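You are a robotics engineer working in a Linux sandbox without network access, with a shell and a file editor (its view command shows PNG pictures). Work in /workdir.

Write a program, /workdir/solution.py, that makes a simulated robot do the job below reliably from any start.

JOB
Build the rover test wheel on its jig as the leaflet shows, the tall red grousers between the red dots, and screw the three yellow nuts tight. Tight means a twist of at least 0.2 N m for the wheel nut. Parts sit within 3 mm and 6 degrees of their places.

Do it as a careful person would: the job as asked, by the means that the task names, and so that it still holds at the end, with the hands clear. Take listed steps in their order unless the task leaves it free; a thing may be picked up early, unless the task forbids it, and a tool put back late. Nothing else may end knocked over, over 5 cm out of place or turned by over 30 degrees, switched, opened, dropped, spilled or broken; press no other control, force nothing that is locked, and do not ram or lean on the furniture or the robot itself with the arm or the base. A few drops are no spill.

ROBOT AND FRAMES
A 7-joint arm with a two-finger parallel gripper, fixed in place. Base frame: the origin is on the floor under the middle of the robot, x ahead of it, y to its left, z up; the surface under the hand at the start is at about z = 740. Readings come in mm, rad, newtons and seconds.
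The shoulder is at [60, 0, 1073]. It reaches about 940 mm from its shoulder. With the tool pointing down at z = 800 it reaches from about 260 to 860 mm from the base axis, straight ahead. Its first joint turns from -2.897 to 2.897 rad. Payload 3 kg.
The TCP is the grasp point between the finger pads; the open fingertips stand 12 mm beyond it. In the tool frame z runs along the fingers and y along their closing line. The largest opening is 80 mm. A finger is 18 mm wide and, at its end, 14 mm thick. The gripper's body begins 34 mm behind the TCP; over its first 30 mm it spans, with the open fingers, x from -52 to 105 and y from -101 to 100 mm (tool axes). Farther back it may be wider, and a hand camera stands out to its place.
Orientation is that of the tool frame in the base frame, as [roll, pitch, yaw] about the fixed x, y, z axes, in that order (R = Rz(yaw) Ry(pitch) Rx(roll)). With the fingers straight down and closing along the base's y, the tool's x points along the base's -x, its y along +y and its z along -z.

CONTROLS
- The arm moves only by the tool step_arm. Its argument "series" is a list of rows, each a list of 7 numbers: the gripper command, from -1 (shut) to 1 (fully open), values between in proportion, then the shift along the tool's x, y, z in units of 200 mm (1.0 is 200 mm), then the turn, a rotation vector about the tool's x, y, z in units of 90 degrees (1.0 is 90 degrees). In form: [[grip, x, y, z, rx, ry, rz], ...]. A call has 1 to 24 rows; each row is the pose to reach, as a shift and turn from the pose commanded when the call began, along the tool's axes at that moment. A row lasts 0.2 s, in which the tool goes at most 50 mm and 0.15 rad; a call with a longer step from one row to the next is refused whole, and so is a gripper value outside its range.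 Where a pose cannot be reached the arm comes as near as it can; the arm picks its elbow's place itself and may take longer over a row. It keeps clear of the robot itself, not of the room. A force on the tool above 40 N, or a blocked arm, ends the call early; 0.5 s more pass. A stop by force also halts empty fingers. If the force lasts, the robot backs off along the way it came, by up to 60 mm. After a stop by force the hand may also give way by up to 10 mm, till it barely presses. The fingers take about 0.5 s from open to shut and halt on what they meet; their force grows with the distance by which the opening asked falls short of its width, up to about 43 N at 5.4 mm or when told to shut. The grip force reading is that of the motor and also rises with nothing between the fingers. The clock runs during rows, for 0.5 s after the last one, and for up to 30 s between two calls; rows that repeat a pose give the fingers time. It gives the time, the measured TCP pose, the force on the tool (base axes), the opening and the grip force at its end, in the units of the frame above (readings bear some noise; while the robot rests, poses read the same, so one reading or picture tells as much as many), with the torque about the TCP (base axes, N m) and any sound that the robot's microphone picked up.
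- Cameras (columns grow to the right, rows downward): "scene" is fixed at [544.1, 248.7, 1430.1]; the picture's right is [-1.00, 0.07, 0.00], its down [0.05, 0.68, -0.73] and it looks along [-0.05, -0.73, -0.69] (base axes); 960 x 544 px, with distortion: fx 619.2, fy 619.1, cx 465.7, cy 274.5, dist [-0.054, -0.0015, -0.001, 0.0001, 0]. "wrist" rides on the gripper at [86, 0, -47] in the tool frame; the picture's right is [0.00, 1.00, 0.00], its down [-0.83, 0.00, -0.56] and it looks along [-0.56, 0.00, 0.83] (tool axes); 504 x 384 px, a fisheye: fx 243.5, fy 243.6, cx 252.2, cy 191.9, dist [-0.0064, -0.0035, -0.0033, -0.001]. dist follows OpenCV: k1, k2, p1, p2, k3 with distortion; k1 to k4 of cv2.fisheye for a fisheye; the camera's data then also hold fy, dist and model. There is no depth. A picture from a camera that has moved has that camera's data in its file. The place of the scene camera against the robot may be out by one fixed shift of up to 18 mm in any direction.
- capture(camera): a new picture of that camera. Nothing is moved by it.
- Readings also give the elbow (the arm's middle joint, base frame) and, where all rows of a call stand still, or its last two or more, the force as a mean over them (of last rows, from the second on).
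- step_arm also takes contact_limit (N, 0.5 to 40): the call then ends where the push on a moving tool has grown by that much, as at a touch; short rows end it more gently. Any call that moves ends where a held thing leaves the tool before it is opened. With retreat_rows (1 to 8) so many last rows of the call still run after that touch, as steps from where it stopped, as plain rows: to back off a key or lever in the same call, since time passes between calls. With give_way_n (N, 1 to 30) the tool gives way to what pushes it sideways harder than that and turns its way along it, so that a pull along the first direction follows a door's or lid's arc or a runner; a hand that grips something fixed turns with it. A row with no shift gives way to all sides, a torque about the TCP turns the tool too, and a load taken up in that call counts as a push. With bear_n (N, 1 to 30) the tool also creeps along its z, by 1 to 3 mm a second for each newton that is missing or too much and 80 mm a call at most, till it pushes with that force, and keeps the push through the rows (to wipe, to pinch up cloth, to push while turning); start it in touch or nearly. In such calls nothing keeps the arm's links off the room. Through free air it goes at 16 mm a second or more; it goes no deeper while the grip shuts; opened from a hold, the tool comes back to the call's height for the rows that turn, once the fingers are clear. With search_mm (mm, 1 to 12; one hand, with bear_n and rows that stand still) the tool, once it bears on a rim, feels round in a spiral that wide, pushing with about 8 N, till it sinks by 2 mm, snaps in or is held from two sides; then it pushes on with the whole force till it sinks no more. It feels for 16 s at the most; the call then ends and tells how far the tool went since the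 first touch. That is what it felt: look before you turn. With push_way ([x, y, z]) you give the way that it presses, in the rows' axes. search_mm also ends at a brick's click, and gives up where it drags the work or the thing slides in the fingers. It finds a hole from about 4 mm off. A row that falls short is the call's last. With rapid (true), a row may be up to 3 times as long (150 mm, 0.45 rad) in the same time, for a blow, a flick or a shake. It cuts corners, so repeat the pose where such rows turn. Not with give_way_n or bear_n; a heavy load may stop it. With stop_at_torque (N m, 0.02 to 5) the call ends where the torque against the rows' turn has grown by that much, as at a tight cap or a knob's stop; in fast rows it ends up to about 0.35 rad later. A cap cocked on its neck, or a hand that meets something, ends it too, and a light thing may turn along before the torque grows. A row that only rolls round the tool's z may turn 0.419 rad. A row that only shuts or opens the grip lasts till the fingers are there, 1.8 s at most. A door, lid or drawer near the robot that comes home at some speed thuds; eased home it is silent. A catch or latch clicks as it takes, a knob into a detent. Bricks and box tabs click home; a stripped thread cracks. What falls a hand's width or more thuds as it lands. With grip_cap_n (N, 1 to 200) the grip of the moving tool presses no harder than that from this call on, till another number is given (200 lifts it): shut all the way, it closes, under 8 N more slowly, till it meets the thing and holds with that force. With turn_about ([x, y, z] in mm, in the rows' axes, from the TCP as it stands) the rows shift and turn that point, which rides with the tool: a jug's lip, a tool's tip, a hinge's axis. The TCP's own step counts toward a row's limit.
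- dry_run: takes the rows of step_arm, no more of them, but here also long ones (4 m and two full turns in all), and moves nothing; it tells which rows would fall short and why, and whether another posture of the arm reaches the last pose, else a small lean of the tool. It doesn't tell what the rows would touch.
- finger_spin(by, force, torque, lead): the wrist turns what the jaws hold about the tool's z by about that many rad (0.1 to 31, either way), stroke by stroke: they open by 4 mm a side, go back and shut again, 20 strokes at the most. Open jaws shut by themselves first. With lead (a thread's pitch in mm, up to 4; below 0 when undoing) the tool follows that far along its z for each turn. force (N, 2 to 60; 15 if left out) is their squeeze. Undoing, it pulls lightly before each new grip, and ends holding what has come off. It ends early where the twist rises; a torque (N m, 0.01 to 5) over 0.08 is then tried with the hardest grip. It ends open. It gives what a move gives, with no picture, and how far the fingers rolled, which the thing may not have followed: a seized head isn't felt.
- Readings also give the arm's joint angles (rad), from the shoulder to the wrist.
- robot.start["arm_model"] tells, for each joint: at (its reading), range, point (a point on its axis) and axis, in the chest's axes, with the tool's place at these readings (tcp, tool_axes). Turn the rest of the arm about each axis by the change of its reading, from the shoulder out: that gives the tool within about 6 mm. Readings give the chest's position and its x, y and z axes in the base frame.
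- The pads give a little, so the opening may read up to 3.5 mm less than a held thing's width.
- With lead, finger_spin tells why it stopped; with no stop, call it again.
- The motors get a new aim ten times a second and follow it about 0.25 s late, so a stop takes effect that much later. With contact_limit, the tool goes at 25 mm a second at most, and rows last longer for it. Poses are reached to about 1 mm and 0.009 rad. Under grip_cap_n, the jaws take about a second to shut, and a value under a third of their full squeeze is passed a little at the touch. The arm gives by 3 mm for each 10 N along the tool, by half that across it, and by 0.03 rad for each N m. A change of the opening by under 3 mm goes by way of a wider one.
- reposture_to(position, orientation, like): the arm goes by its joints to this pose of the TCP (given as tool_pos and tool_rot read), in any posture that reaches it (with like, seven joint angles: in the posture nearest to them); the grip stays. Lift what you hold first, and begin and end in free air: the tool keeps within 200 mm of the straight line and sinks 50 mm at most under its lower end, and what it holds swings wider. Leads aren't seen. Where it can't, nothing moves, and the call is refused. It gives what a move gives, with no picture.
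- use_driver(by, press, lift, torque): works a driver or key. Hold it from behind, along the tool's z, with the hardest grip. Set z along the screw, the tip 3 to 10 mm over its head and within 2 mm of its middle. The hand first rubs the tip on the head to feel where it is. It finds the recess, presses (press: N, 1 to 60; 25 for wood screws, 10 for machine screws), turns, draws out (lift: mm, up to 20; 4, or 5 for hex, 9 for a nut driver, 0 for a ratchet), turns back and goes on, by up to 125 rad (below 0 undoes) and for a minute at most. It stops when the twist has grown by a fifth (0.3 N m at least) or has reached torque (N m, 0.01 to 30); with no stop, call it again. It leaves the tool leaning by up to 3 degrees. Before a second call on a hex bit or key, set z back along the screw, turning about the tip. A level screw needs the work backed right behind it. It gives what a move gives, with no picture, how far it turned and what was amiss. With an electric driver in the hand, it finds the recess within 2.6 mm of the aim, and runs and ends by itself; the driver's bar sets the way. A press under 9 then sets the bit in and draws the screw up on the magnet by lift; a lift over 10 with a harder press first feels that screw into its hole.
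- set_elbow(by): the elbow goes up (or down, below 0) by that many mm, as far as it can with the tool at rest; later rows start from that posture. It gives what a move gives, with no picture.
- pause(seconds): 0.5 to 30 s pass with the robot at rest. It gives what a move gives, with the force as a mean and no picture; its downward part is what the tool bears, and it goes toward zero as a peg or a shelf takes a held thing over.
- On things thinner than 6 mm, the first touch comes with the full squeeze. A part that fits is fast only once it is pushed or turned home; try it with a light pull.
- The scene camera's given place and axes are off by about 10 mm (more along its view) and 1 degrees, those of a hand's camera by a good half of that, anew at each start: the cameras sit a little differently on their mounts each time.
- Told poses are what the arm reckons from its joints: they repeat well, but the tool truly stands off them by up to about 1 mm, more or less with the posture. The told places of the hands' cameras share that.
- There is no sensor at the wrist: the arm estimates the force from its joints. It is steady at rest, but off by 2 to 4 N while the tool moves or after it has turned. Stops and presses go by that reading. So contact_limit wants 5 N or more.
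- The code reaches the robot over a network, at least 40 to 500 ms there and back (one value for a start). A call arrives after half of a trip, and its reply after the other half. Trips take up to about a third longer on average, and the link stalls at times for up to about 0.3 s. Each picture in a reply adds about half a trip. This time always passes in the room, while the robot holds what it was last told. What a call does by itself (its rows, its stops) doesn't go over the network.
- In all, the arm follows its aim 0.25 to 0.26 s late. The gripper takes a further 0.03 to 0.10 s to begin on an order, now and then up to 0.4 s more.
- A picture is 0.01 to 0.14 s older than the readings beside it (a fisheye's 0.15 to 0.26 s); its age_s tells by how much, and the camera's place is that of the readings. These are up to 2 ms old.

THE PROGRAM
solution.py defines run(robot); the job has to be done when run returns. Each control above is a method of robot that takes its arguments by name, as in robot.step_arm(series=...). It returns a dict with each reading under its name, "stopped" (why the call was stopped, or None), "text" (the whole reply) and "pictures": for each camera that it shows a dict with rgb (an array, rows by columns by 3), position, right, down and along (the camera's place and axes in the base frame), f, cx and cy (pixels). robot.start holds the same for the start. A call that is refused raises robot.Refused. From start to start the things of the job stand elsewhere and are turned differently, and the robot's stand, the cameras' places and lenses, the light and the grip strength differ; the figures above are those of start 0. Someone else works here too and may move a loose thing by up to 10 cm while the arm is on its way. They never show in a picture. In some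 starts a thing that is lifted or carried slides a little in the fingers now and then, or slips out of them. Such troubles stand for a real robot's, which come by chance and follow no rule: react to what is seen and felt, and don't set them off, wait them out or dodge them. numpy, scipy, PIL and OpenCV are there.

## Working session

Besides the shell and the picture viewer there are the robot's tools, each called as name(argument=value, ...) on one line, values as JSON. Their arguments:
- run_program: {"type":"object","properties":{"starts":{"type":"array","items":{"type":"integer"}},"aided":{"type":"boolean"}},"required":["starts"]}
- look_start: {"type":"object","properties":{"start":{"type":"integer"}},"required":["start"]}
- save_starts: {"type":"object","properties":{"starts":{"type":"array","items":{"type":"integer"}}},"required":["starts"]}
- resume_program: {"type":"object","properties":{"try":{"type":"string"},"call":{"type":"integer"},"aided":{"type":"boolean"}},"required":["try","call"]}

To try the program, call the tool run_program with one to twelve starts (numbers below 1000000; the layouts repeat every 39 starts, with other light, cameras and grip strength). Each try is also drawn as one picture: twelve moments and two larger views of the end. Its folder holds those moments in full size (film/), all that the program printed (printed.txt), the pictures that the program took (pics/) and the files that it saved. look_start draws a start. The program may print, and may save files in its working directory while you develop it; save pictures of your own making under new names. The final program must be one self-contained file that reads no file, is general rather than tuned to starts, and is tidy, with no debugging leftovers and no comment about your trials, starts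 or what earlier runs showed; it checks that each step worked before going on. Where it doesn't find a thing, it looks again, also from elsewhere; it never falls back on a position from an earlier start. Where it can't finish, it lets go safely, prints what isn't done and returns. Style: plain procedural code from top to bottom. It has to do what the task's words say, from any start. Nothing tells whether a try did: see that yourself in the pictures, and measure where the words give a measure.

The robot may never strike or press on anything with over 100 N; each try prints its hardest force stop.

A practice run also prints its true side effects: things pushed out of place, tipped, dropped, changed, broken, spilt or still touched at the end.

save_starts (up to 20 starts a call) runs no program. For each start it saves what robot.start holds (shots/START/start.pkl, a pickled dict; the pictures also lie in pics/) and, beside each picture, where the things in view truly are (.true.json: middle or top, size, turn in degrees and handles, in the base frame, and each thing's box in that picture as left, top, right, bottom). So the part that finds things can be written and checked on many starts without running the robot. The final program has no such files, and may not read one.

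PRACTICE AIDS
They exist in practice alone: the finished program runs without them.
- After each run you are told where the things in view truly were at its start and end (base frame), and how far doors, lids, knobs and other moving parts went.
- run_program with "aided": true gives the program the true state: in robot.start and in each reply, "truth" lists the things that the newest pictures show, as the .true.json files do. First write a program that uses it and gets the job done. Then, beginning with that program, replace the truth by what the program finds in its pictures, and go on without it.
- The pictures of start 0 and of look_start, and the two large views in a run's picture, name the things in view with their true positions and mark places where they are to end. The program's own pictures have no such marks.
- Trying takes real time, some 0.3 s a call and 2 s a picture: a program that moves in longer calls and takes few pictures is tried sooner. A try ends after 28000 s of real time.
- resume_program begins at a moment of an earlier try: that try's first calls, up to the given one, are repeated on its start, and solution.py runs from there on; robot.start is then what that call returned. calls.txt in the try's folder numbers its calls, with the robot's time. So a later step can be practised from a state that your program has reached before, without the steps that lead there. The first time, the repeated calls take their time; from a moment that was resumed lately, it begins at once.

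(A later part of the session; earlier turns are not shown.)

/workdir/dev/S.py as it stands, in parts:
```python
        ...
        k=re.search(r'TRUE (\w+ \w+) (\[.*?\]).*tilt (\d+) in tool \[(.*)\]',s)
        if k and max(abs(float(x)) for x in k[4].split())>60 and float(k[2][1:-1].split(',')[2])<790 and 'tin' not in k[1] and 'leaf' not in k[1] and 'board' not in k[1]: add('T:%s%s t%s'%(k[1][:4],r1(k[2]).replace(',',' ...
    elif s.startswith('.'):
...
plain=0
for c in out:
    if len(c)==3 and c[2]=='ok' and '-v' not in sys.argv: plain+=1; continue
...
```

```bash
cd /workdir && sed -i "s/^for c in out:/for c in out:\n    if c[0].endswith(' -'): c[:]=[x for x in c if not x.startswith('T:')]\n    if len(c)==1: continue/; s/'tin' not in k\[1\]/'tin' not in k[1] and not ('hub' in k[1] and '782' in k[2])/" dev/S.py; python3 dev/S.py 022_start4 | cut -c1-330| head -24; echo; python3 dev/S.py 022_start6 | cut -c1-330| head -28; echo;  python3 dev/S.py 022_start9 | cut -c1-300| head -22
```

```text
58 tall[646 -40 767] t0 P 7 [38 50 -0 -133 505] PRACTICE LOST T:tall[552 31 743] t90 leads0.63 close[552 31 743] t90 p6 q0.67
89 tall[552 31 743] t90 P- P- P 9 [38 50 0 8 413] 
103 tall[487 235 743] t90 P- P 17 [38 50 45 24 452] T:tall[488 234 743] t90
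117 tall[487 265 762] t0 P 2 [3 16 0 160 420] T:tall[488 264 762] t180 seat0.45/8.2 ok
187 low[573 -40 767] t0 P 5 [26 38 -0 -134 433] PRACTICE LOST T:low [623 16 762] t0 leads0.58 close[623 16 762] t0 p0 q0.61
218 low[623 16 762] t0 P 7 [26 38 -0 59 483] sank ok
236 low[640 -92 767] t0 P -0 [3 16 0 -39 516] PRACTICE LOST T:low [640 -73 768] t0 leads0.65 close[640 -73 768] t0 p-0 q0.65
342 low[507 -145 768] t0 P 0 [3 16 0 -29 400] 
356 low[487 235 762] t0 P 3 [3 16 0 104 418] T:low [487 236 762] t0 sank ok
394 nut[435 -39 758] t0 P 0 [25 38 -0 -102 304] SLIP403 PRACTICE LOST T:whee[466 4 752] t90 leads0.52 close[467 4 752] t90 p89 q0.58
456 nut[669 115 845] t0 P -0 [25 38 0 61 532] SLIP465 LOST leads0.01 leads0.02
486 nut[454 -82 758] t0 P 0 [25 38 0 54 329] SLIP495 LOST T:whee[484 -56 759] t0 leads0.72 close[484 -56 759] t0 p0 q0.53
515 nut[484 -56 759] t0 P -0 [25 38 -0 -73 353] BLOCKED hold 0.12 0.13 *0.40[3 -0 -2 -34]
557 nut[487 235 753] t0 P -0 [25 38 0 -47 412] T:whee[493 239 753] t0 BLOCKED hold 0.16 0.28 *0.52[-4 0 5 33]
602 nut[487 235 753] t0 P -0 [25 38 0 133 412] T:whee[485 233 753] t0 BLOCKED hold 0.17 *0.67[0 -0 -4 1] 0.69 BLOCKED
645 nut[487 235 751] t68 P 7 [25 38 5 10 429] T:whee[484 221 751] t68 conf0.06/0.06 LOST leads0.65 close[484 221 751] t70 p69 q0.65
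670 nut[484 221 751] t70 P 7 [25 38 5 21 416] hold 0.34 *0.41[-0 -1 -1 -2] 0.35 BLOCKED hold 0.09 *0.30[0 -0 -3 1] 0.24 BLOCKED hold *0.34[0 -0 -0 -0] 0.33 0.28 BLOCKED hold *0.35[-0 0 -0 -0] 0.35 0.33 BLOCKED
717 nut[487 235 752] t90 P 11 [25 38 25 -72 506] T:whee[479 242 751] t69 conf0.11/0.11 LOST leads0.65 close[479 242 751] t70 p70 q0.63
741 nut[479 242 751] t70 P 7 [25 38 5 -67 438] hold 0.38 *0.47[-0 0 -1 -3] 0.47 BLOCKED hold *0.39[0 -0 0 0] 0.39 0.39 BLOCKED hold *0.37[0 0 -1 -0] 0.42 0.36 BLOCKED hold *0.39[-0 -0 -0 -0] 0.40 0.39 BLOCKED hold 0.21 *0.55[-1 0 -0 9] 0.58
785 nut[487 235 752] t90 P 11 [25 38 25 -72 506] T:whee[476 238 751] t69 conf0.17/0.17 LOST leads0.65 close[476 238 751] t70 p70 q0.66
809 nut[476 238 751] t70 P 7 [25 38 5 -81 429] hold 0.24 *0.35[-0 -0 1 -3] 0.26 BLOCKED hold *0.37[0 0 -1 -0] 0.39 0.23 BLOCKED hold *0.34[0 -0 -1 -0] 0.36 0.33 BLOCKED hold *0.36[-0 -0 -0 -1] 0.36 0.31 BLOCKED hold 0.22 *0.53[-0 0 -2 6] 0.53
853 nut[487 235 751] t68 P 7 [25 38 5 -47 442] T:whee[486 236 751] t69 hold *0.37[-0 -0 -0 -1] 0.40 0.27 BLOCKED hold *0.35[0 -0 -0 -0] 0.35 0.33 BLOCKED hold *0.36[0 0 -0 -0] 0.36 0.27 BLOCKED hold *0.39[0 0 -1 -0] 0.40 0.29 BLOCKED hold 0.23 *0.61[-0 0 -1 6] 0.62
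896 nut[487 235 751] t68 P 7 [25 38 5 -19 439] sank ok
925 nut[621 88 845] t0 P -0 [25 38 0 -132 480] FORCE934 FORCE935 SLIP936 LOST leads0.04 leads0.12

40 rim[470 41 765] t0 P 0 [17 30 0 -46 332] SLIP49 LOST leads0.87 close[469 39 766] t0 p0 q0.85
69 rim[469 39 766] t0 P 0 [17 30 0 133 331] hold 0.20 *0.79[0 0 5 -0] 0.79 ok
88 tall[649 -108 768] t0 P 1 [3 16 0 -36 521] PRACTICE LOST T:tall[695 -11 762] t0 leads0.51 close[696 -12 763] t0 p0 q0.54
119 tall[696 -12 763] t0 P 11 [38 50 -15 48 559] FORCE135 ok
173 low[577 -108 768] t0 P 5 [26 38 0 54 446] PRACTICE LOST T:low [581 -87 768] t0 leads0.54 close[581 -87 769] t0 p0 q0.51
204 low[581 -87 769] t0 P 5 [26 38 0 63 448] PRACTICE LOST T:low [509 -46 744] t90 leads0.70 close[510 -47 744] t90 p8 q0.64
235 low[510 -47 744] t90 P- P- P 7 [26 38 0 -7 397] 
249 low[488 5 744] t90 P- P- P 7 [26 38 0 -20 376] T:low [488 5 744] t90
263 low[488 5 744] t90 P- P- P 7 [26 38 0 -20 376] 
277 low[488 5 744] t90 P- P- P 7 [26 38 0 -20 376] 
291 low[488 5 744] t90 P- P- P 7 [26 38 0 -20 376] FORCE299
305 low[488 5 744] t90 P- P- P 7 [26 38 0 -20 376] FORCE312 FORCE317
319 low[488 5 744] t90 P- P- P 7 [26 38 0 -20 376] FORCE326
333 low[488 5 744] t90 P- P- P 7 [26 38 0 -20 376] FORCE340 SLIP342 LOST T:low [529 3 744] t90 leads0.65 close[530 3 744] t90 p9 q0.65
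362 low[530 3 744] t90 P- P- P 9 [26 38 0 -46 398] 
379 low[518 155 744] t90 P- P 19 [26 38 -25 -140 406] T:low [518 156 744] t90 hold *0.34[-1 0 -0 2] 0.34 0.42
394 low[518 155 763] t0 P 0 [3 16 0 -66 414] T:low [518 157 762] t0
531 nut[439 -106 759] t0 P 0 [25 38 0 28 320] PRACTICE LOST T:whee[525 -42 753] t0 leads0.77 close[526 -42 753] t3 p-3 q0.64
590 nut[670 65 846] t0 P -0 [25 38 -0 96 525] FORCE599 FORCE600 SLIP601 LOST leads0.01 leads0.02
655 nut[440 -216 759] t0 P -0 [25 38 0 -78 362] BLOCKED FORCE693
700 nut[638 245 752] t68 P 7 [25 38 5 17 562] T:whee[635 243 751] t69 BLOCKED hold *0.39[-0 -0 0 -0] 0.39 0.27 BLOCKED hold 0.09 0.14 *0.27[-5 0 5 21]
744 nut[668 275 753] t90 P 10 [25 38 25 -96 655] T:whee[654 282 752] t90 conf0.07/0.07 LOST leads0.57 close[655 282 752] t90 p86 q0.57
768 nut[655 282 752] t90 P 10 [25 38 30 -96 657] hold 0.22 *0.39[-0 0 2 -3] 0.39 BLOCKED hold 0.06 0.08 *0.23[-8 -0 -2 -16]
812 nut[668 275 753] t90 P 10 [25 38 25 10 638] T:whee[666 285 753] t180 conf0.20/0.20 LOST leads0.67 close[667 285 753] t179 p-0 q0.57
836 nut[667 285 753] t179 P- P- P- P 14 [25 38 50 65 546]
850 nut[668 275 753] t90 P 10 [25 38 25 39 591] T:whee[662 271 752] t90 BLOCKED hold 0.14 0.29 *0.55[-2 -0 1 18]
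896 nut[668 275 753] t90 P 10 [25 38 25 39 591] T:whee[667 276 752] t90 BLOCKED hold *0.31[0 -0 -1 -0] 0.34 0.36 BLOCKED hold *0.33[-0 -0 -0 -0] 0.34 0.35 BLOCKED hold *0.32[-0 -0 -0 -0] 0.33 0.40 BLOCKED hold 0.19 *0.46[-1 0 -1 8] 0.60
940 nut[668 275 752] t68 P 7 [25 38 5 -71 616] T:whee[672 273 752] t90 conf0.29/0.30 conf0.31/0.27

41 rim[197 503 766] t0 P -0 [17 30 -0 -89 405] sank ok
62 tall[653 481 769] t0 P 0 [3 16 0 -51 684] PRACTICE LOST T:tall[594 495 762] t0 leads0.55 close[593 496 763] t1 p-1 q0.56
94 tall[593 496 763] t1 P 7 [38 50 0 69 643] sank ok
149 low[542 396 769] t0 P 1 [3 16 0 -49 552] PRACTICE LOST T:low [418 433 762] t0 leads0.57 close[417 433 763] t0 p0 q0.58
180 low[417 433 763] t0 P 7 [26 38 0 -25 480] conf0.41/0.32 ok
199 low[595 437 769] t0 P -0 [3 16 0 -51 618] PRACTICE LOST T:low [528 443 762] t0 leads0.47 close[527 443 765] t0 p-0 q0.55
230 low[527 443 765] t0 P 9 [3 16 -30 16 527] sank ok
248 low[627 396 769] t0 P -0 [3 16 0 -43 618] T:low [680 438 768] t0 ok
267 low[679 437 769] t0 P 1 [3 16 -0 -44 685] T:low [712 397 768] t0 ok
304 low[711 396 769] t0 P 5 [26 38 -0 -130 678] conf0.48/0.38
319 low[348 382 765] t0 P 1 [3 16 0 109 390] T:low [347 382 762] t0 ok
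337 keeper[273 681 749] t0 P -0 [25 38 0 134 635] hold 0.39 *0.74[2 0 0 -0] 0.74 sank ok
356 nut[488 365 759] t0 P -0 [25 38 -0 17 483] PRACTICE LOST T:whee[468 410 752] t90 leads0.49 close[467 410 754] t89 p87 q0.60
387 nut[467 410 754] t89 P- P- P 12 [25 38 25 -150 489] 
402 nut[288 412 754] t68 P 7 [25 38 -5 -81 375] T:whee[258 414 753] t180 conf0.00/0.00 LOST leads0.65 close[257 414 755] t180 p0 q0.56
424 nut[257 414 755] t180 P- P- P- P 15 [25 38 50 -43 571] !at grip [11 -0 -10 0 -0 -0] LOST leads0.64 close[257 414 755] t180 p0 q0.58
451 nut[257 414 755] t180 P- P- P- P 13 [25 38 -30 51 396] hold 0.52 *0.72[2 0 -5 1] 0.71
466 nut[258 442 755] t90 P 11 [25 38 -25 -18 352] T:whee[247 437 752] t90 conf0.35/0.40
470 nut[248 437 755] t90 P 11 [25 38 -25 -5 350] 
522 nut[517 312 759] t0 P -0 [25 38 0 -37 475] sank ok
plain 6
```

```bash
cd /workdir && ls && wc -l src/*.py && cat src/10_head.py src/20_models.py src/30_vision.py
```

```text
dev
lay.py
lay2.py
pics
runs
shots
solution.py
src
src_019
start0
v
  101 src/10_head.py
  175 src/20_models.py
  269 src/30_vision.py
   47 src/35_calibration.py
  143 src/40_arm.py
  142 src/50_stock.py
  166 src/60_plan.py
  221 src/70_handling.py
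  159 src/80_run.py
 1423 total
"""Builds the rover test wheel on its jig.

Order of the leaflet: hub flange, slotted rim, three tall grousers, six low
grousers, keeper disc, three nuts.  Every thing is found by fitting a model of
its edges to the pictures of the hand camera, which is calibrated first.
Lengths are mm, angles degrees unless they are joint angles or rotation
vectors, and a pose is a 4 x 4 matrix in the base frame.
"""
import itertools

import cv2
import numpy as np
from numpy.linalg import inv, norm
from scipy.ndimage import gaussian_filter1d
from scipy.optimize import least_squares
from scipy.spatial.transform import Rotation

TABLE = 740.0
SHOULDER = np.array([60.0, 0.0, 1073.0])
STUD_RADIUS = 32.0          # of the circle that the three studs stand on
STUD_TOP = 105.0            # heights over the foot of the jig
FLANGE_SEAT = 30.0
RIM_SEAT = 38.0
KEEPER_SEAT = 88.0
NUT_SEAT = 92.0
THREAD_START = 98.0         # the foot of a nut that rests on the thread
PITCH = 1.0
TORQUE = 0.35               # N m; the job asks for 0.2 at least
SLOT_BACK = 48.5            # from the rim's axis to the back of a grouser
SLOT_FLOOR = 5.0
LENGTH = {"tall": 37.5, "low": 25.5}
COUNT = {"flange": 1, "rim": 1, "tall": 3, "low": 6, "keeper": 1, "nut": 3}     # in the leaflet's order
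NAMES = {"flange": "hub flange", "rim": "slotted rim", "tall": "tall grouser",
         "low": "low grouser", "keeper": "keeper disc", "nut": "wheel nut"}

state = {}


# ---------------------------------------------------------------- poses

def frame(x=0.0, y=0.0, z=0.0, yaw=0.0, pitch=0.0, roll=0.0):
    pose = np.eye(4)
    pose[:3, :3] = Rotation.from_euler("xyz", [roll, pitch, yaw], degrees=True).as_matrix()
    pose[:3, 3] = x, y, z
    return pose


def step_pose(step):
    """Pose (or poses) of a shift and a rotation vector."""
    step = np.asarray(step, float)
    pose = np.tile(np.eye(4), step.shape[:-1] + (1, 1))
    pose[..., :3, :3] = Rotation.from_rotvec(step[..., 3:]).as_matrix()
    pose[..., :3, 3] = step[..., :3]
    return pose


def step_between(a, b):
    """Shift and rotation vector from pose a to pose b, in the axes of a."""
    change = inv(a) @ b
    return np.r_[change[:3, 3], Rotation.from_matrix(change[:3, :3]).as_rotvec()]


def is_near(a, b, distance, angle):
    step = step_between(a, b)
    return norm(step[:3]) < distance and np.degrees(norm(step[3:])) < angle


def apply(pose, points):
    return points @ np.swapaxes(pose[..., :3, :3], -1, -2) + pose[..., None, :3, 3]


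def shifted(pose, x=0.0, y=0.0, z=0.0):
    pose = pose.copy()
    pose[:3, 3] += x, y, z
    return pose


def unit(vectors):
    return vectors / (norm(vectors, axis=-1, keepdims=True) + 1e-9)


def heading(angle):
    return np.array([np.cos(np.radians(angle)), np.sin(np.radians(angle)), 0.0])


def angle_of(vector):
    return np.degrees(np.arctan2(vector[1], vector[0]))


def wrap(angle, period=360.0):
    return (angle + period / 2) % period - period / 2


def tilt_of(pose):
    return np.degrees(np.arccos(np.clip(pose[2, 2], -1, 1)))


def spread(x, y, z, about_x, about_y, about_z):
    return np.r_[x, y, z, np.radians([about_x, about_y, about_z])]


# ---------------------------------------------------------------- models
# A solid is ("box", x0, x1, y0, y1, z0, z1) or ("tube", x, y, inner, outer, z0, z1).
# An edge sample is a row of point, tangent, the normals of its two faces and,
# for the outline of a cylinder, the signed radius.

def line_edge(a, b, normal, other_normal, gap):
    a, b = np.array(a, float), np.array(b, float)
    count = max(1, int(norm(b - a) / gap))
    return [np.r_[a + (b - a) * (k + 0.5) / count, unit(b - a), normal, other_normal, 0]
            for k in range(count)]


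def circle_edge(x, y, z, radius, up, outward, gap):
    count = max(8, int(2 * np.pi * radius / gap))
    return [np.r_[[x, y, z] + radius * heading(a), heading(a + 90), 0, 0, up, outward * heading(a), 0]
            for a in np.arange(count) * 360 / count]


def solid_edges(solid, gap):
    rows = []
    if solid[0] == "tube":
        _, x, y, inner, outer, low, high = solid
        rows += circle_edge(x, y, high, outer, 1, 1, gap) + circle_edge(x, y, low, outer, -1, 1, gap)
        if inner:
            rows += circle_edge(x, y, high, inner, 1, 0, gap) + circle_edge(x, y, low, inner, -1, 0, gap)
        for z in np.arange(low + gap, high - gap / 2, gap):
            rows += [np.r_[x, y, z, 0, 0, 1, np.zeros(6), side * outer] for side in (-1, 1)]
        return rows
    limits, axes = np.reshape(solid[1:], (3, 2)).astype(float), np.eye(3)
    for along, i, j in itertools.product(range(3), (0, 1), (0, 1)):
        u, v = (along + 1) % 3, (along + 2) % 3
        corner = axes[u] * limits[u, i] + axes[v] * limits[v, j]
        a, b = (corner + axes[along] * end for end in limits[along])
        rows += line_edge(a, b, axes[u] * (2 * i - 1), axes[v] * (2 * j - 1), gap)
    return rows


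def distance_to(solids, points):
    """Distance of points from the solids, negative inside."""
    nearest = np.full(points.shape[:-1], np.inf)
    x, y, z = points[..., 0], points[..., 1], points[..., 2]
    for shape, a, b, c, d, low, high in solids:
        gaps = [np.maximum(low - z, z - high)]
        if shape == "box":
            gaps += [np.maximum(a - x, x - b), np.maximum(c - y, y - d)]
        else:
            radius = np.hypot(x - a, y - b)
            gaps.append(np.maximum(c - radius, radius - d) if c else radius - d)
        outside = np.sqrt(sum(np.maximum(gap, 0) ** 2 for gap in gaps))
        nearest = np.minimum(nearest, outside + np.minimum(np.maximum.reduce(gaps), 0))
    return nearest


def skin_of(solids, gap):
    """Points at most gap apart all over the solids' surfaces."""
    points = []
    for shape, a, b, c, d, low, high in solids:
        spans = [(a, b), (c, d), (low, high)] if shape == "box" else [(c, d), (0, 2 * np.pi * d), (low, high)]
        u, v, z = np.meshgrid(*[np.linspace(first, last, int((last - first) / gap) + 2) for first, last in spans])
        if shape == "tube":
            u, v = a + u * np.cos(v / d), b + u * np.sin(v / d)
        outside = np.ones(z.shape, bool)
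        outside[1:-1, 1:-1, 1:-1] = False
        points.append(np.column_stack([u[outside], v[outside], z[outside]]))
    return np.vstack(points)


def make_model(solids, gap, colour, turn, marks=(), rests=(np.eye(4),)):
    """turn is the smallest turn about z that maps the thing onto itself (0: any);
    rests are the ways in which it can lie or lean, the upright one first."""
    edges = np.array([row for solid in solids for row in solid_edges(solid, gap)])
    for normal, other in ((6, 9), (9, 6)):
        beyond = edges[:, :3] + 0.2 * edges[:, normal:normal + 3] - 0.2 * edges[:, other:other + 3]
        above = beyond + 0.4 * edges[:, other:other + 3]
        flush = (distance_to(solids, beyond) < 0) & (distance_to(solids, above) > 0)
        edges = edges[~flush]
    hull = edges[edges[:, 12] == 0, :3]
    low, high = hull.min(0), hull.max(0)
    random = np.random.default_rng(0)
    body = random.uniform(low, high, (4000, 3))
    edges = random.permutation(np.vstack([edges, *marks]))
    return dict(solids=solids, edges=edges, marks=marks, hull=hull, skin=skin_of(solids, 1.8),
                body=body[distance_to(solids, body) < -0.4][:50], middle=(low + high) / 2,
                size=norm(high - low) / 2, colour=colour, turn=turn,
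                rests=[shifted(rest, z=-(hull @ rest[2, :3]).min()) for rest in rests])


def hole_marks(z):
    return [circle_edge(*(STUD_RADIUS * heading(a))[:2], z, 3.35, 1, 0, 1.2) for a in (0, 120, 240)]


def rim_marks():
    up = [0, 0, 1]
    outline = [(60, 1.8), (53.7, 1.8), (53.7, 5.35), (48.1, 5.35)]
    outline += [(r, -side) for r, side in reversed(outline)]
    marks = hole_marks(4.7)
    for a in range(0, 360, 40):
        corners = apply(frame(yaw=a), np.array([(r, side, 50.0) for r, side in outline]))
        marks += [line_edge(p, q, up, up, 2.5) for p, q in zip(corners, corners[1:])]
    for a, side in itertools.product((0, 120, 240), (-12.5, 12.5)):
        marks.append(circle_edge(*(52 * heading(a + side))[:2], 50.1, 3.1, 1, 0, 1.5))
    return marks


def leaflet_marks():
    front = [-1, 0, 0]
    return ([line_edge((0, y, 8), (0, y, 269), front, front, 14) for y in (-67, 67)]
            + [line_edge((0, -200, z), (0, 200, z), front, front, 14) for z in (94.5, 182.5, 269)])


def grouser_model(kind, colour):
    length = LENGTH[kind]
    droop = np.degrees(np.arctan2(3.3, length - 4.7))
    rests = [np.eye(4)] + [frame(pitch=pitch, roll=90) for pitch in (droop, -90, -10, -30)]
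    return make_model([("box", 0, 4.7, -4.8, 4.8, 0, 45), ("box", 4.7, length, -1.5, 1.5, 0, 45)],
                      1.5, colour, 360, rests=rests)


def tipped(*angles):
    return [frame(pitch=angle) for angle in angles]


MODELS = {
    "jig": make_model(
        [("box", -65, 65, -65, 65, 0, 6), ("tube", 0, 0, 0, 41.3, 6, 29.3)]
        + [("tube", *(STUD_RADIUS * heading(a))[:2], 0, 2.9, 29.3, STUD_TOP) for a in (0, 120, 240)]
        + [("tube", x, y, 0, 4, 6, 9) for x in (-55, 55) for y in (-55, 55)], 4, None, 360),
    "board": make_model([("box", -140, 140, -80, 80, 0, 6)], 7, "grey", 180),
    "clip": make_model([("box", 6.5, 22, -5.5, 5.5, 0, 10)], 4, None, 360),
    "leaflet": make_model([("box", 0, 3, -210, 210, 0, 300)], 14, None, 360, leaflet_marks(),
                          [frame(z=3.5, pitch=30)]),
    "flange": make_model([("tube", 0, 0, 0, 41, 0, 8), ("tube", 0, 0, 0, 13.8, 8, 22.5)],
                         4, "blue", 120, hole_marks(8), tipped(0, 15, 35)),
    "rim": make_model([("tube", 0, 0, 43.3, 60.1, 0, 50), ("tube", 0, 0, 14.4, 43.3, 0, 4.7)],
                      5, None, 120, rim_marks(), tipped(0, 10, 25)),
    "keeper": make_model([("tube", 0, 0, 0, 57.9, 0, 4.2), ("tube", 0, 0, 0, 12.4, 4.2, 16.5)],
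                         4, "green", 120, hole_marks(4.2), tipped(0, 15, 35)),
    "tall": grouser_model("tall", "red"),
    "low": grouser_model("low", "black"),
    "nut": make_model([("tube", 0, 0, 3.1, 6.7, 0, 13.8), ("tube", 0, 0, 3.1, 12.2, 13.8, 25.6)],
                      2, "yellow", 0, rests=tipped(0, 68, 90, 180)),
}
CLIPS = [frame(x, y, 6) for x in (-46, 21, 88) for y in (-52, 0, 52)]
CAMERA = frame(85.7, 0, -46.6, pitch=-34.23) @ frame(yaw=90)


def hand_solids(opening):
    """The hand in the tool frame: six boxes of the fingers, then body, wrist, plug and camera."""
    half = opening / 2
    solids = []
    for inner, outer, width, back, front in ((0, 14, 9, -6, 12), (6, 19, 10, -14, -6), (8, 25, 10.5, -34, -14)):
        solids += [("box", -width, width, half + inner, half + outer, back, front),
                   ("box", -width, width, -half - outer, -half - inner, back, front)]
    return solids + [("box", -22, 22, -102, 102, -105, -34), ("tube", 0, 0, 0, 55, -280, -105),
                     ("box", -52, 33, -32, 32, -105, -44),
                     ("box", 70, 100, -16, 16, -80, -53), ("box", 70, 112, -16, 16, -90, -63)]


def middle_of(kind, pose):
    return pose[..., :3, :3] @ MODELS[kind]["middle"] + pose[..., :3, 3]


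def twins(kind, pose):
    """All the poses in which the thing looks and fits the same."""
    if kind in LENGTH:
        return [pose, pose @ frame(z=45, roll=180)]
    return [pose @ frame(yaw=a) for a in range(0, 360, MODELS[kind]["turn"] or 15)]


def misfit(kind, pose, wanted):
    """Distance and angle between two poses of a thing."""
    distance = norm(middle_of(kind, pose) - middle_of(kind, wanted))
    if kind == "nut":
        return distance, tilt_of(inv(wanted) @ pose)
    return distance, min(np.degrees(norm(step_between(wanted, twin)[3:])) for twin in twins(kind, pose))
# ---------------------------------------------------------------- pictures

def project(view, points):
    local = (points - view["camera"][:3, 3]) @ view["camera"][:3, :3]
    radius = np.hypot(local[..., 0], local[..., 1]) + 1e-9
    k = view["dist"]
    if view["fisheye"]:
        a = np.minimum(np.arctan2(radius, local[..., 2]), 1.5)
        a2 = a * a
        reach = a * (1 + a2 * (k[0] + a2 * (k[1] + a2 * (k[2] + a2 * k[3]))))
    else:
        a = np.minimum(radius / np.maximum(local[..., 2], 1e-3), 1.5)
        reach = a * (1 + a * a * (k[0] + a * a * k[1]))
    return local[..., :2] * (reach / radius)[..., None] * view["f"] + view["c"]


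def pixels_at(image, places):
    column = np.clip(places[..., 0] + 0.5, 0, image.shape[1] - 1).astype(int)
    row = np.clip(places[..., 1] + 0.5, 0, image.shape[0] - 1).astype(int)
    return image[row, column]


def edge_field(image, blur, floor):
    """Per pixel, the direction of the gradient as a doubled angle, of length near 1 on clear edges."""
    smooth = cv2.GaussianBlur(image, (0, 0), blur)
    gx, gy = (cv2.Sobel(smooth, cv2.CV_32F, *order) / 8 for order in ((1, 0), (0, 1)))
    xx, yy, xy = (gx * gx).sum(2), (gy * gy).sum(2), (gx * gy).sum(2)
    floor = floor * (0.5 + smooth.mean(2) / 100)
    return np.dstack([xx - yy, 2 * xy]) / (xx + yy + floor ** 2)[..., None]


def colour_map(view, colour):
    """Per pixel, from 0 to 1, how well it has the colour."""
    if colour not in view:
        image = cv2.GaussianBlur(view["image"], (0, 0), 0.8) / view["white"]
        hue, saturation, value = cv2.split(cv2.cvtColor(image + 0.03, cv2.COLOR_RGB2HSV))
        if colour == "grey":
            fit = np.clip((0.8 - value) / 0.2, 0, 1)
        elif colour == "black":
            around = cv2.morphologyEx(value, cv2.MORPH_CLOSE, np.ones((91, 91), np.uint8))
            fit = np.clip((0.85 - value / around) / 0.35, 0, 1) * np.clip((0.5 - saturation) / 0.15, 0, 1)
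        else:
            middle, width = {"red": (0, 20), "yellow": (47, 20), "green": (130, 40), "blue": (218, 35)}[colour]
            fit = np.clip((width - abs(wrap(hue - middle))) / 8, 0, 1) * np.clip((saturation - 0.2) / 0.15, 0, 1)
        view[colour] = fit.astype(np.float32)
    return view[colour]


def told_camera(picture):
    pose = frame(*picture["position"])
    axes = np.column_stack([picture["right"], picture["down"], picture["along"]])
    pose[:3, :3] = Rotation.from_matrix(axes).as_matrix()
    return pose


def mount_view(view):
    """Places a view of the hand camera by the present calibration, and masks the hand in it."""
    view["tool"] = shifted(view["told"], *-state["camera_shift"]) @ inv(CAMERA)
    view["camera"] = view["tool"] @ CAMERA @ step_pose(state["mount"])
    rows, columns = np.indices(view["free"].shape)
    hand = (np.hypot(columns - view["c"][0], rows - view["c"][1]) > 1.01 * view["f"][0]).astype(np.uint8)
    for solid in hand_solids(view["opening"])[:7]:
        outline = apply(view["tool"], np.array(solid_edges(solid, 4))[:, :3])
        hull = cv2.convexHull(project(view, outline).astype(np.int32))
        if solid[4] - solid[3] < 100:
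            cv2.fillConvexPoly(hand, hull, 1)
    front = project(view, apply(view["tool"], np.array([(22.0, y, -34) for y in range(-102, 103, 12)])))
    cv2.fillPoly(hand, [np.vstack([front, [front[-1, 0], 999], [front[0, 0], 999]]).astype(np.int32)], 1)
    margin = 7 if state["mount"].any() else 41
    view["free"][3:-3, 3:-3] = 1 - cv2.dilate(hand, np.ones((margin, margin), np.uint8))[3:-3, 3:-3]


def make_view(picture, opening):
    image = picture["rgb"].astype(np.float32)
    pale = image[(image.min(2) > 0.72 * image.max(2)) & (image.max(2) > 60)]
    white = np.median(pale, axis=0) if len(pale) > 500 else np.full(3, 120.0)
    view = dict(image=image, white=white.astype(np.float32), field=edge_field(image, 1.0, 2.5),
                free=np.zeros(image.shape[:2], np.float32), told=told_camera(picture),
                camera=told_camera(picture), opening=opening, fisheye=picture["model"] == "fisheye",
                f=np.array([picture["f"], picture["fy"]]), c=np.array([picture["cx"], picture["cy"]]),
                dist=picture["dist"])
    view["free"][3:-3, 3:-3] = 1
    if view["fisheye"]:
        mount_view(view)
    return view


# ---------------------------------------------------------------- fitting models to pictures

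def facing_edges(edges, eye):
    """Places of the edge samples for an eye (or eyes) in the model's frame, and which of them face it."""
    rays = eye[..., None, :] - edges[:, :3]
    facing = ((rays * edges[:, 6:9]).sum(-1) > 0) | ((rays * edges[:, 9:12]).sum(-1) > 0) | (edges[:, 12] != 0)
    sideways = unit(rays[..., [1, 0, 2]] * [-1, 1, 0])
    return edges[:, :3] + edges[:, 12:] * sideways, facing


def visible_edges(kind, pose, eye, others=()):
    """Points and tangents, in the model's frame, of the edges that nothing hides from the eye."""
    model = MODELS[kind]
    eye = apply(inv(pose), eye)[0]
    points, facing = facing_edges(model["edges"], eye)
    points, tangents = points[facing], model["edges"][facing, 3:6]
    steps = np.r_[1.2:12:1.2, 12:100:2.5]
    rays = points[:, None] + unit(eye - points)[:, None] * steps[:, None]
    clear = distance_to(model["solids"], rays).min(1) > -0.25
    for other in others:
        shape = MODELS[other["kind"]]
        apart = norm(middle_of(other["kind"], other["pose"]) - middle_of(kind, pose))
        if apart < model["size"] + shape["size"] + 90:
            clear &= distance_to(shape["solids"], apply(inv(other["pose"]) @ pose, rays[:, 2:])).min(1) > -0.4
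    return points[clear], tangents[clear]


def edge_normals(view, points, tangents):
    places = project(view, points)
    along = unit(project(view, points + 0.2 * tangents) - places)
    return places, along[..., ::-1] * [-1, 1]


def agreement(field, normals):
    nx, ny = normals[..., 0], normals[..., 1]
    return field[..., 0] * (nx * nx - ny * ny) + field[..., 1] * 2 * nx * ny


def colour_share(kind, poses, view):
    model = MODELS[kind]
    places = project(view, apply(poses, model["body"]))
    free = pixels_at(view["free"], places)
    return (pixels_at(colour_map(view, model["colour"]), places) * free).sum(-1) / (free.sum(-1) + 1)


def quick_score(kind, poses, views, marks_only=False):
    """How well each of many poses fits the views; hidden edges are only roughly left out."""
    edges = np.vstack(MODELS[kind]["marks"]) if marks_only else MODELS[kind]["edges"][:160]
    total = np.zeros(len(poses))
    for view in views:
        points, facing = facing_edges(edges, apply(inv(poses), view["camera"][None, :3, 3])[:, 0])
        places, normals = edge_normals(view, apply(poses, points), edges[:, 3:6] @ poses[:, :3, :3].swapaxes(1, 2))
        counted = facing * pixels_at(view["free"], places)
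        total += (agreement(pixels_at(view["field"], places), normals) * counted).sum(1) / (counted.sum(1) + 15)
        if MODELS[kind]["colour"]:
            total += 0.5 * colour_share(kind, poses, view)
    return total / len(views)


def anneal(kind, pose, views, reach, pivot, count):
    """Random search about a pose, over steps of about reach in the pivot's frame."""
    random = np.random.default_rng(1)
    best = np.zeros((1, 6))
    for scale, number, keep in ((1, 3 * count, 30), (0.4, count, 20), (0.2, count, 10), (0.1, count, 5), (0.05, count, 1)):
        steps = best[random.integers(len(best), size=number)] + random.uniform(-1, 1, (number, 6)) * reach * scale
        steps = np.vstack([best, steps])
        scores = quick_score(kind, pivot @ step_pose(steps) @ inv(pivot) @ pose, views)
        best = steps[np.argsort(-scores)[:keep]]
    return best[0]


def match_edges(view, pose, points, tangents, window):
    """Looks across each edge sample, window pixels either way, for the edge in the picture."""
    places, normals = edge_normals(view, apply(pose, points), tangents @ pose[:3, :3].T)
    inside = pixels_at(view["free"], places) > 0
    points, places, normals = points[inside], places[inside], normals[inside]
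    if not len(points):
        return dict(view=view, points=points, places=places, normals=normals, weights=np.zeros(0))
    offsets = np.arange(-window - 1.5, window + 1.51, 0.25)
    line = (places[:, None] + offsets[:, None] * normals[:, None]).astype(np.float32)
    along = (normals[:, None, ::-1] * [-1, 1]).astype(np.float32)
    profile = sum(cv2.remap(view["image"], line + k * along, None, cv2.INTER_CUBIC,
                            borderMode=cv2.BORDER_REPLICATE) for k in (-1, 0, 1)) / 3
    slope = norm(gaussian_filter1d(profile, 2.2, axis=1, order=1), axis=2)[:, 5:-5] * 4
    offsets = offsets[6:-6]
    before, here, after = slope[:, :-2], slope[:, 1:-1], slope[:, 2:]
    peaks = np.sqrt(here) * (here >= before) * (here > after) * np.exp(-(offsets / window) ** 2)
    at = np.arange(len(points)), peaks.argmax(1)
    fraction = (before[at] - after[at]) / (2 * (before[at] - 2 * here[at] + after[at]) - 1e-9)
    places = places + normals * (offsets[at[1]] + 0.25 * np.clip(fraction, -1, 1))[:, None]
    weights = np.clip(1.5 * agreement(pixels_at(view["field"], places), normals) - 0.3, 0, 1) * (peaks[at] > 0)
    return dict(view=view, points=points, places=places, normals=normals, weights=weights)


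def edge_errors(match, poses):
    return ((project(match["view"], apply(poses, match["points"])) - match["places"]) * match["normals"]).sum(-1)


def fit(kind, pose, views, reach, others=(), pivot=None, effort=300):
    """Best pose within about reach of the given one, and how well the pictures bear it out.

    reach is in the axes of pivot, by default the base's axes at the thing's middle;
    effort is the size of the random search that goes first."""
    if pivot is None:
        pivot = frame(*middle_of(kind, pose))
    local = inv(pivot) @ pose
    step = anneal(kind, pose, views, reach, pivot, effort) if effort else np.zeros(6)
    probes = np.diag(spread(0.05, 0.05, 0.05, 0.05, 0.05, 0.05))
    prior = np.diag(1 / (reach + 1e-6) ** 2)
    pose = pivot @ step_pose(step) @ local
    edges = [visible_edges(kind, pose, view["camera"][:3, 3], others) for view in views]
    for window in (4, 3, 2, 1.5, 1.5):
        matches = [match_edges(view, pose, *seen, window) for view, seen in zip(views, edges)]
        weights = np.concatenate([match["weights"] for match in matches])
        for _ in range(3):
            poses = pivot @ step_pose(np.vstack([step, step + probes])) @ local
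            errors = np.concatenate([edge_errors(match, poses) for match in matches], axis=1)
            slopes = (errors[1:] - errors[0]) / probes.diagonal()[:, None]
            trusted = slopes * weights / (1 + (errors[0] / (0.3 * window)) ** 2)
            step = step - np.linalg.solve(trusted @ slopes.T + prior, trusted @ errors[0] + prior @ step)
        pose = pivot @ step_pose(step) @ local
    edge_share = (weights * np.exp(-(errors[0] / 1.0) ** 2)).sum() / (len(weights) + 10)
    colour = np.mean([colour_share(kind, pose, view) for view in views]) if MODELS[kind]["colour"] else 1.0
    return dict(kind=kind, pose=pose, quality=edge_share * min(1.0, colour / 0.6), step=step, matches=matches)


def from_above(views, ground, colour=None):
    """The edge field (or a colour's map) on a level grid of points, as a mean over the views."""
    total, seen = 0, 0.5
    for view in views:
        places = cv2.resize(project(view, cv2.resize(ground, (150, 150))).astype(np.float32), ground.shape[:2])
        free = cv2.remap(view["free"], places, None, cv2.INTER_NEAREST)[..., None]
        if colour:
            layer = cv2.remap(colour_map(view, colour), places, None, cv2.INTER_LINEAR)[..., None]
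        else:
            layer = edge_field(cv2.remap(view["image"], places, None, cv2.INTER_LINEAR), 0.9, 4.0)
        total, seen = total + layer * free, seen + free
    return total / seen


def sweep(kind, rest, views, centre, radius, count):
    """The count likeliest places of a thing that lies in the pose rest, within radius of centre."""
    model = MODELS[kind]
    cell = np.clip(model["size"] / 20, 1.5, 4)
    half, border = int(radius / cell), int(model["size"] / cell) + 2
    ticks = np.arange(-half - border, half + border + 1) * cell
    ground = np.dstack([*np.meshgrid(ticks + centre[0], ticks + centre[1]), np.zeros((len(ticks),) * 2)])
    rest = shifted(rest, *-middle_of(kind, rest)[:2], TABLE)
    points, tangents = visible_edges(kind, rest, np.array([0, 0, TABLE + 1000.0]))
    points, tangents = apply(rest, points), tangents @ rest[:3, :3].T
    level = abs(tangents[:, 2]) < 0.9
    points, normals = points[level][:90], unit(tangents[level][:90, [1, 0, 2]] * [-1, 1, 0])
    body = apply(rest, model["body"][:25])
    heights = np.round(points[:, 2] / (2 * cell))
    fields = {height: cv2.split(from_above(views, ground + [0, 0, points[heights == height, 2].mean()]))
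              for height in set(heights)}
    if model["colour"]:
        tint = from_above(views, ground + [0, 0, body[:, 2].mean()], model["colour"])[..., 0]

    def window(image, point):
        column, row = np.round(point[:2] / cell).astype(int) + border
        return image[row:row + 2 * half + 1, column:column + 2 * half + 1]

    best = np.full((2 * half + 1,) * 2, -1, np.float32)
    best_yaw = np.zeros_like(best)
    turn = max(model["turn"], 1) if abs(rest[2, 2]) > 0.99 else 360
    for yaw in np.arange(0, turn, np.degrees(2 * cell / model["size"])):
        turned = frame(yaw=yaw)
        score = np.zeros_like(best)
        for point, (nx, ny, _), height in zip(apply(turned, points), apply(turned, normals), heights):
            for part, share in zip(fields[height], (nx * nx - ny * ny, 2 * nx * ny)):
                cv2.scaleAdd(window(part, point), share / len(points), score, score)
        for point in apply(turned, body) if model["colour"] else ():
            cv2.scaleAdd(window(tint, point), 0.6 / len(body), score, score)
        best_yaw[score > best] = yaw
        best = np.maximum(best, score)
    poses = []
    for _ in range(count):
        row, column = np.unravel_index(best.argmax(), best.shape)
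        poses.append(frame(*ground[row + border, column + border], yaw=best_yaw[row, column]) @ rest)
        cv2.circle(best, (int(column), int(row)), int(min(20, 0.7 * model["size"]) / cell), -1, -1)
    return poses
```

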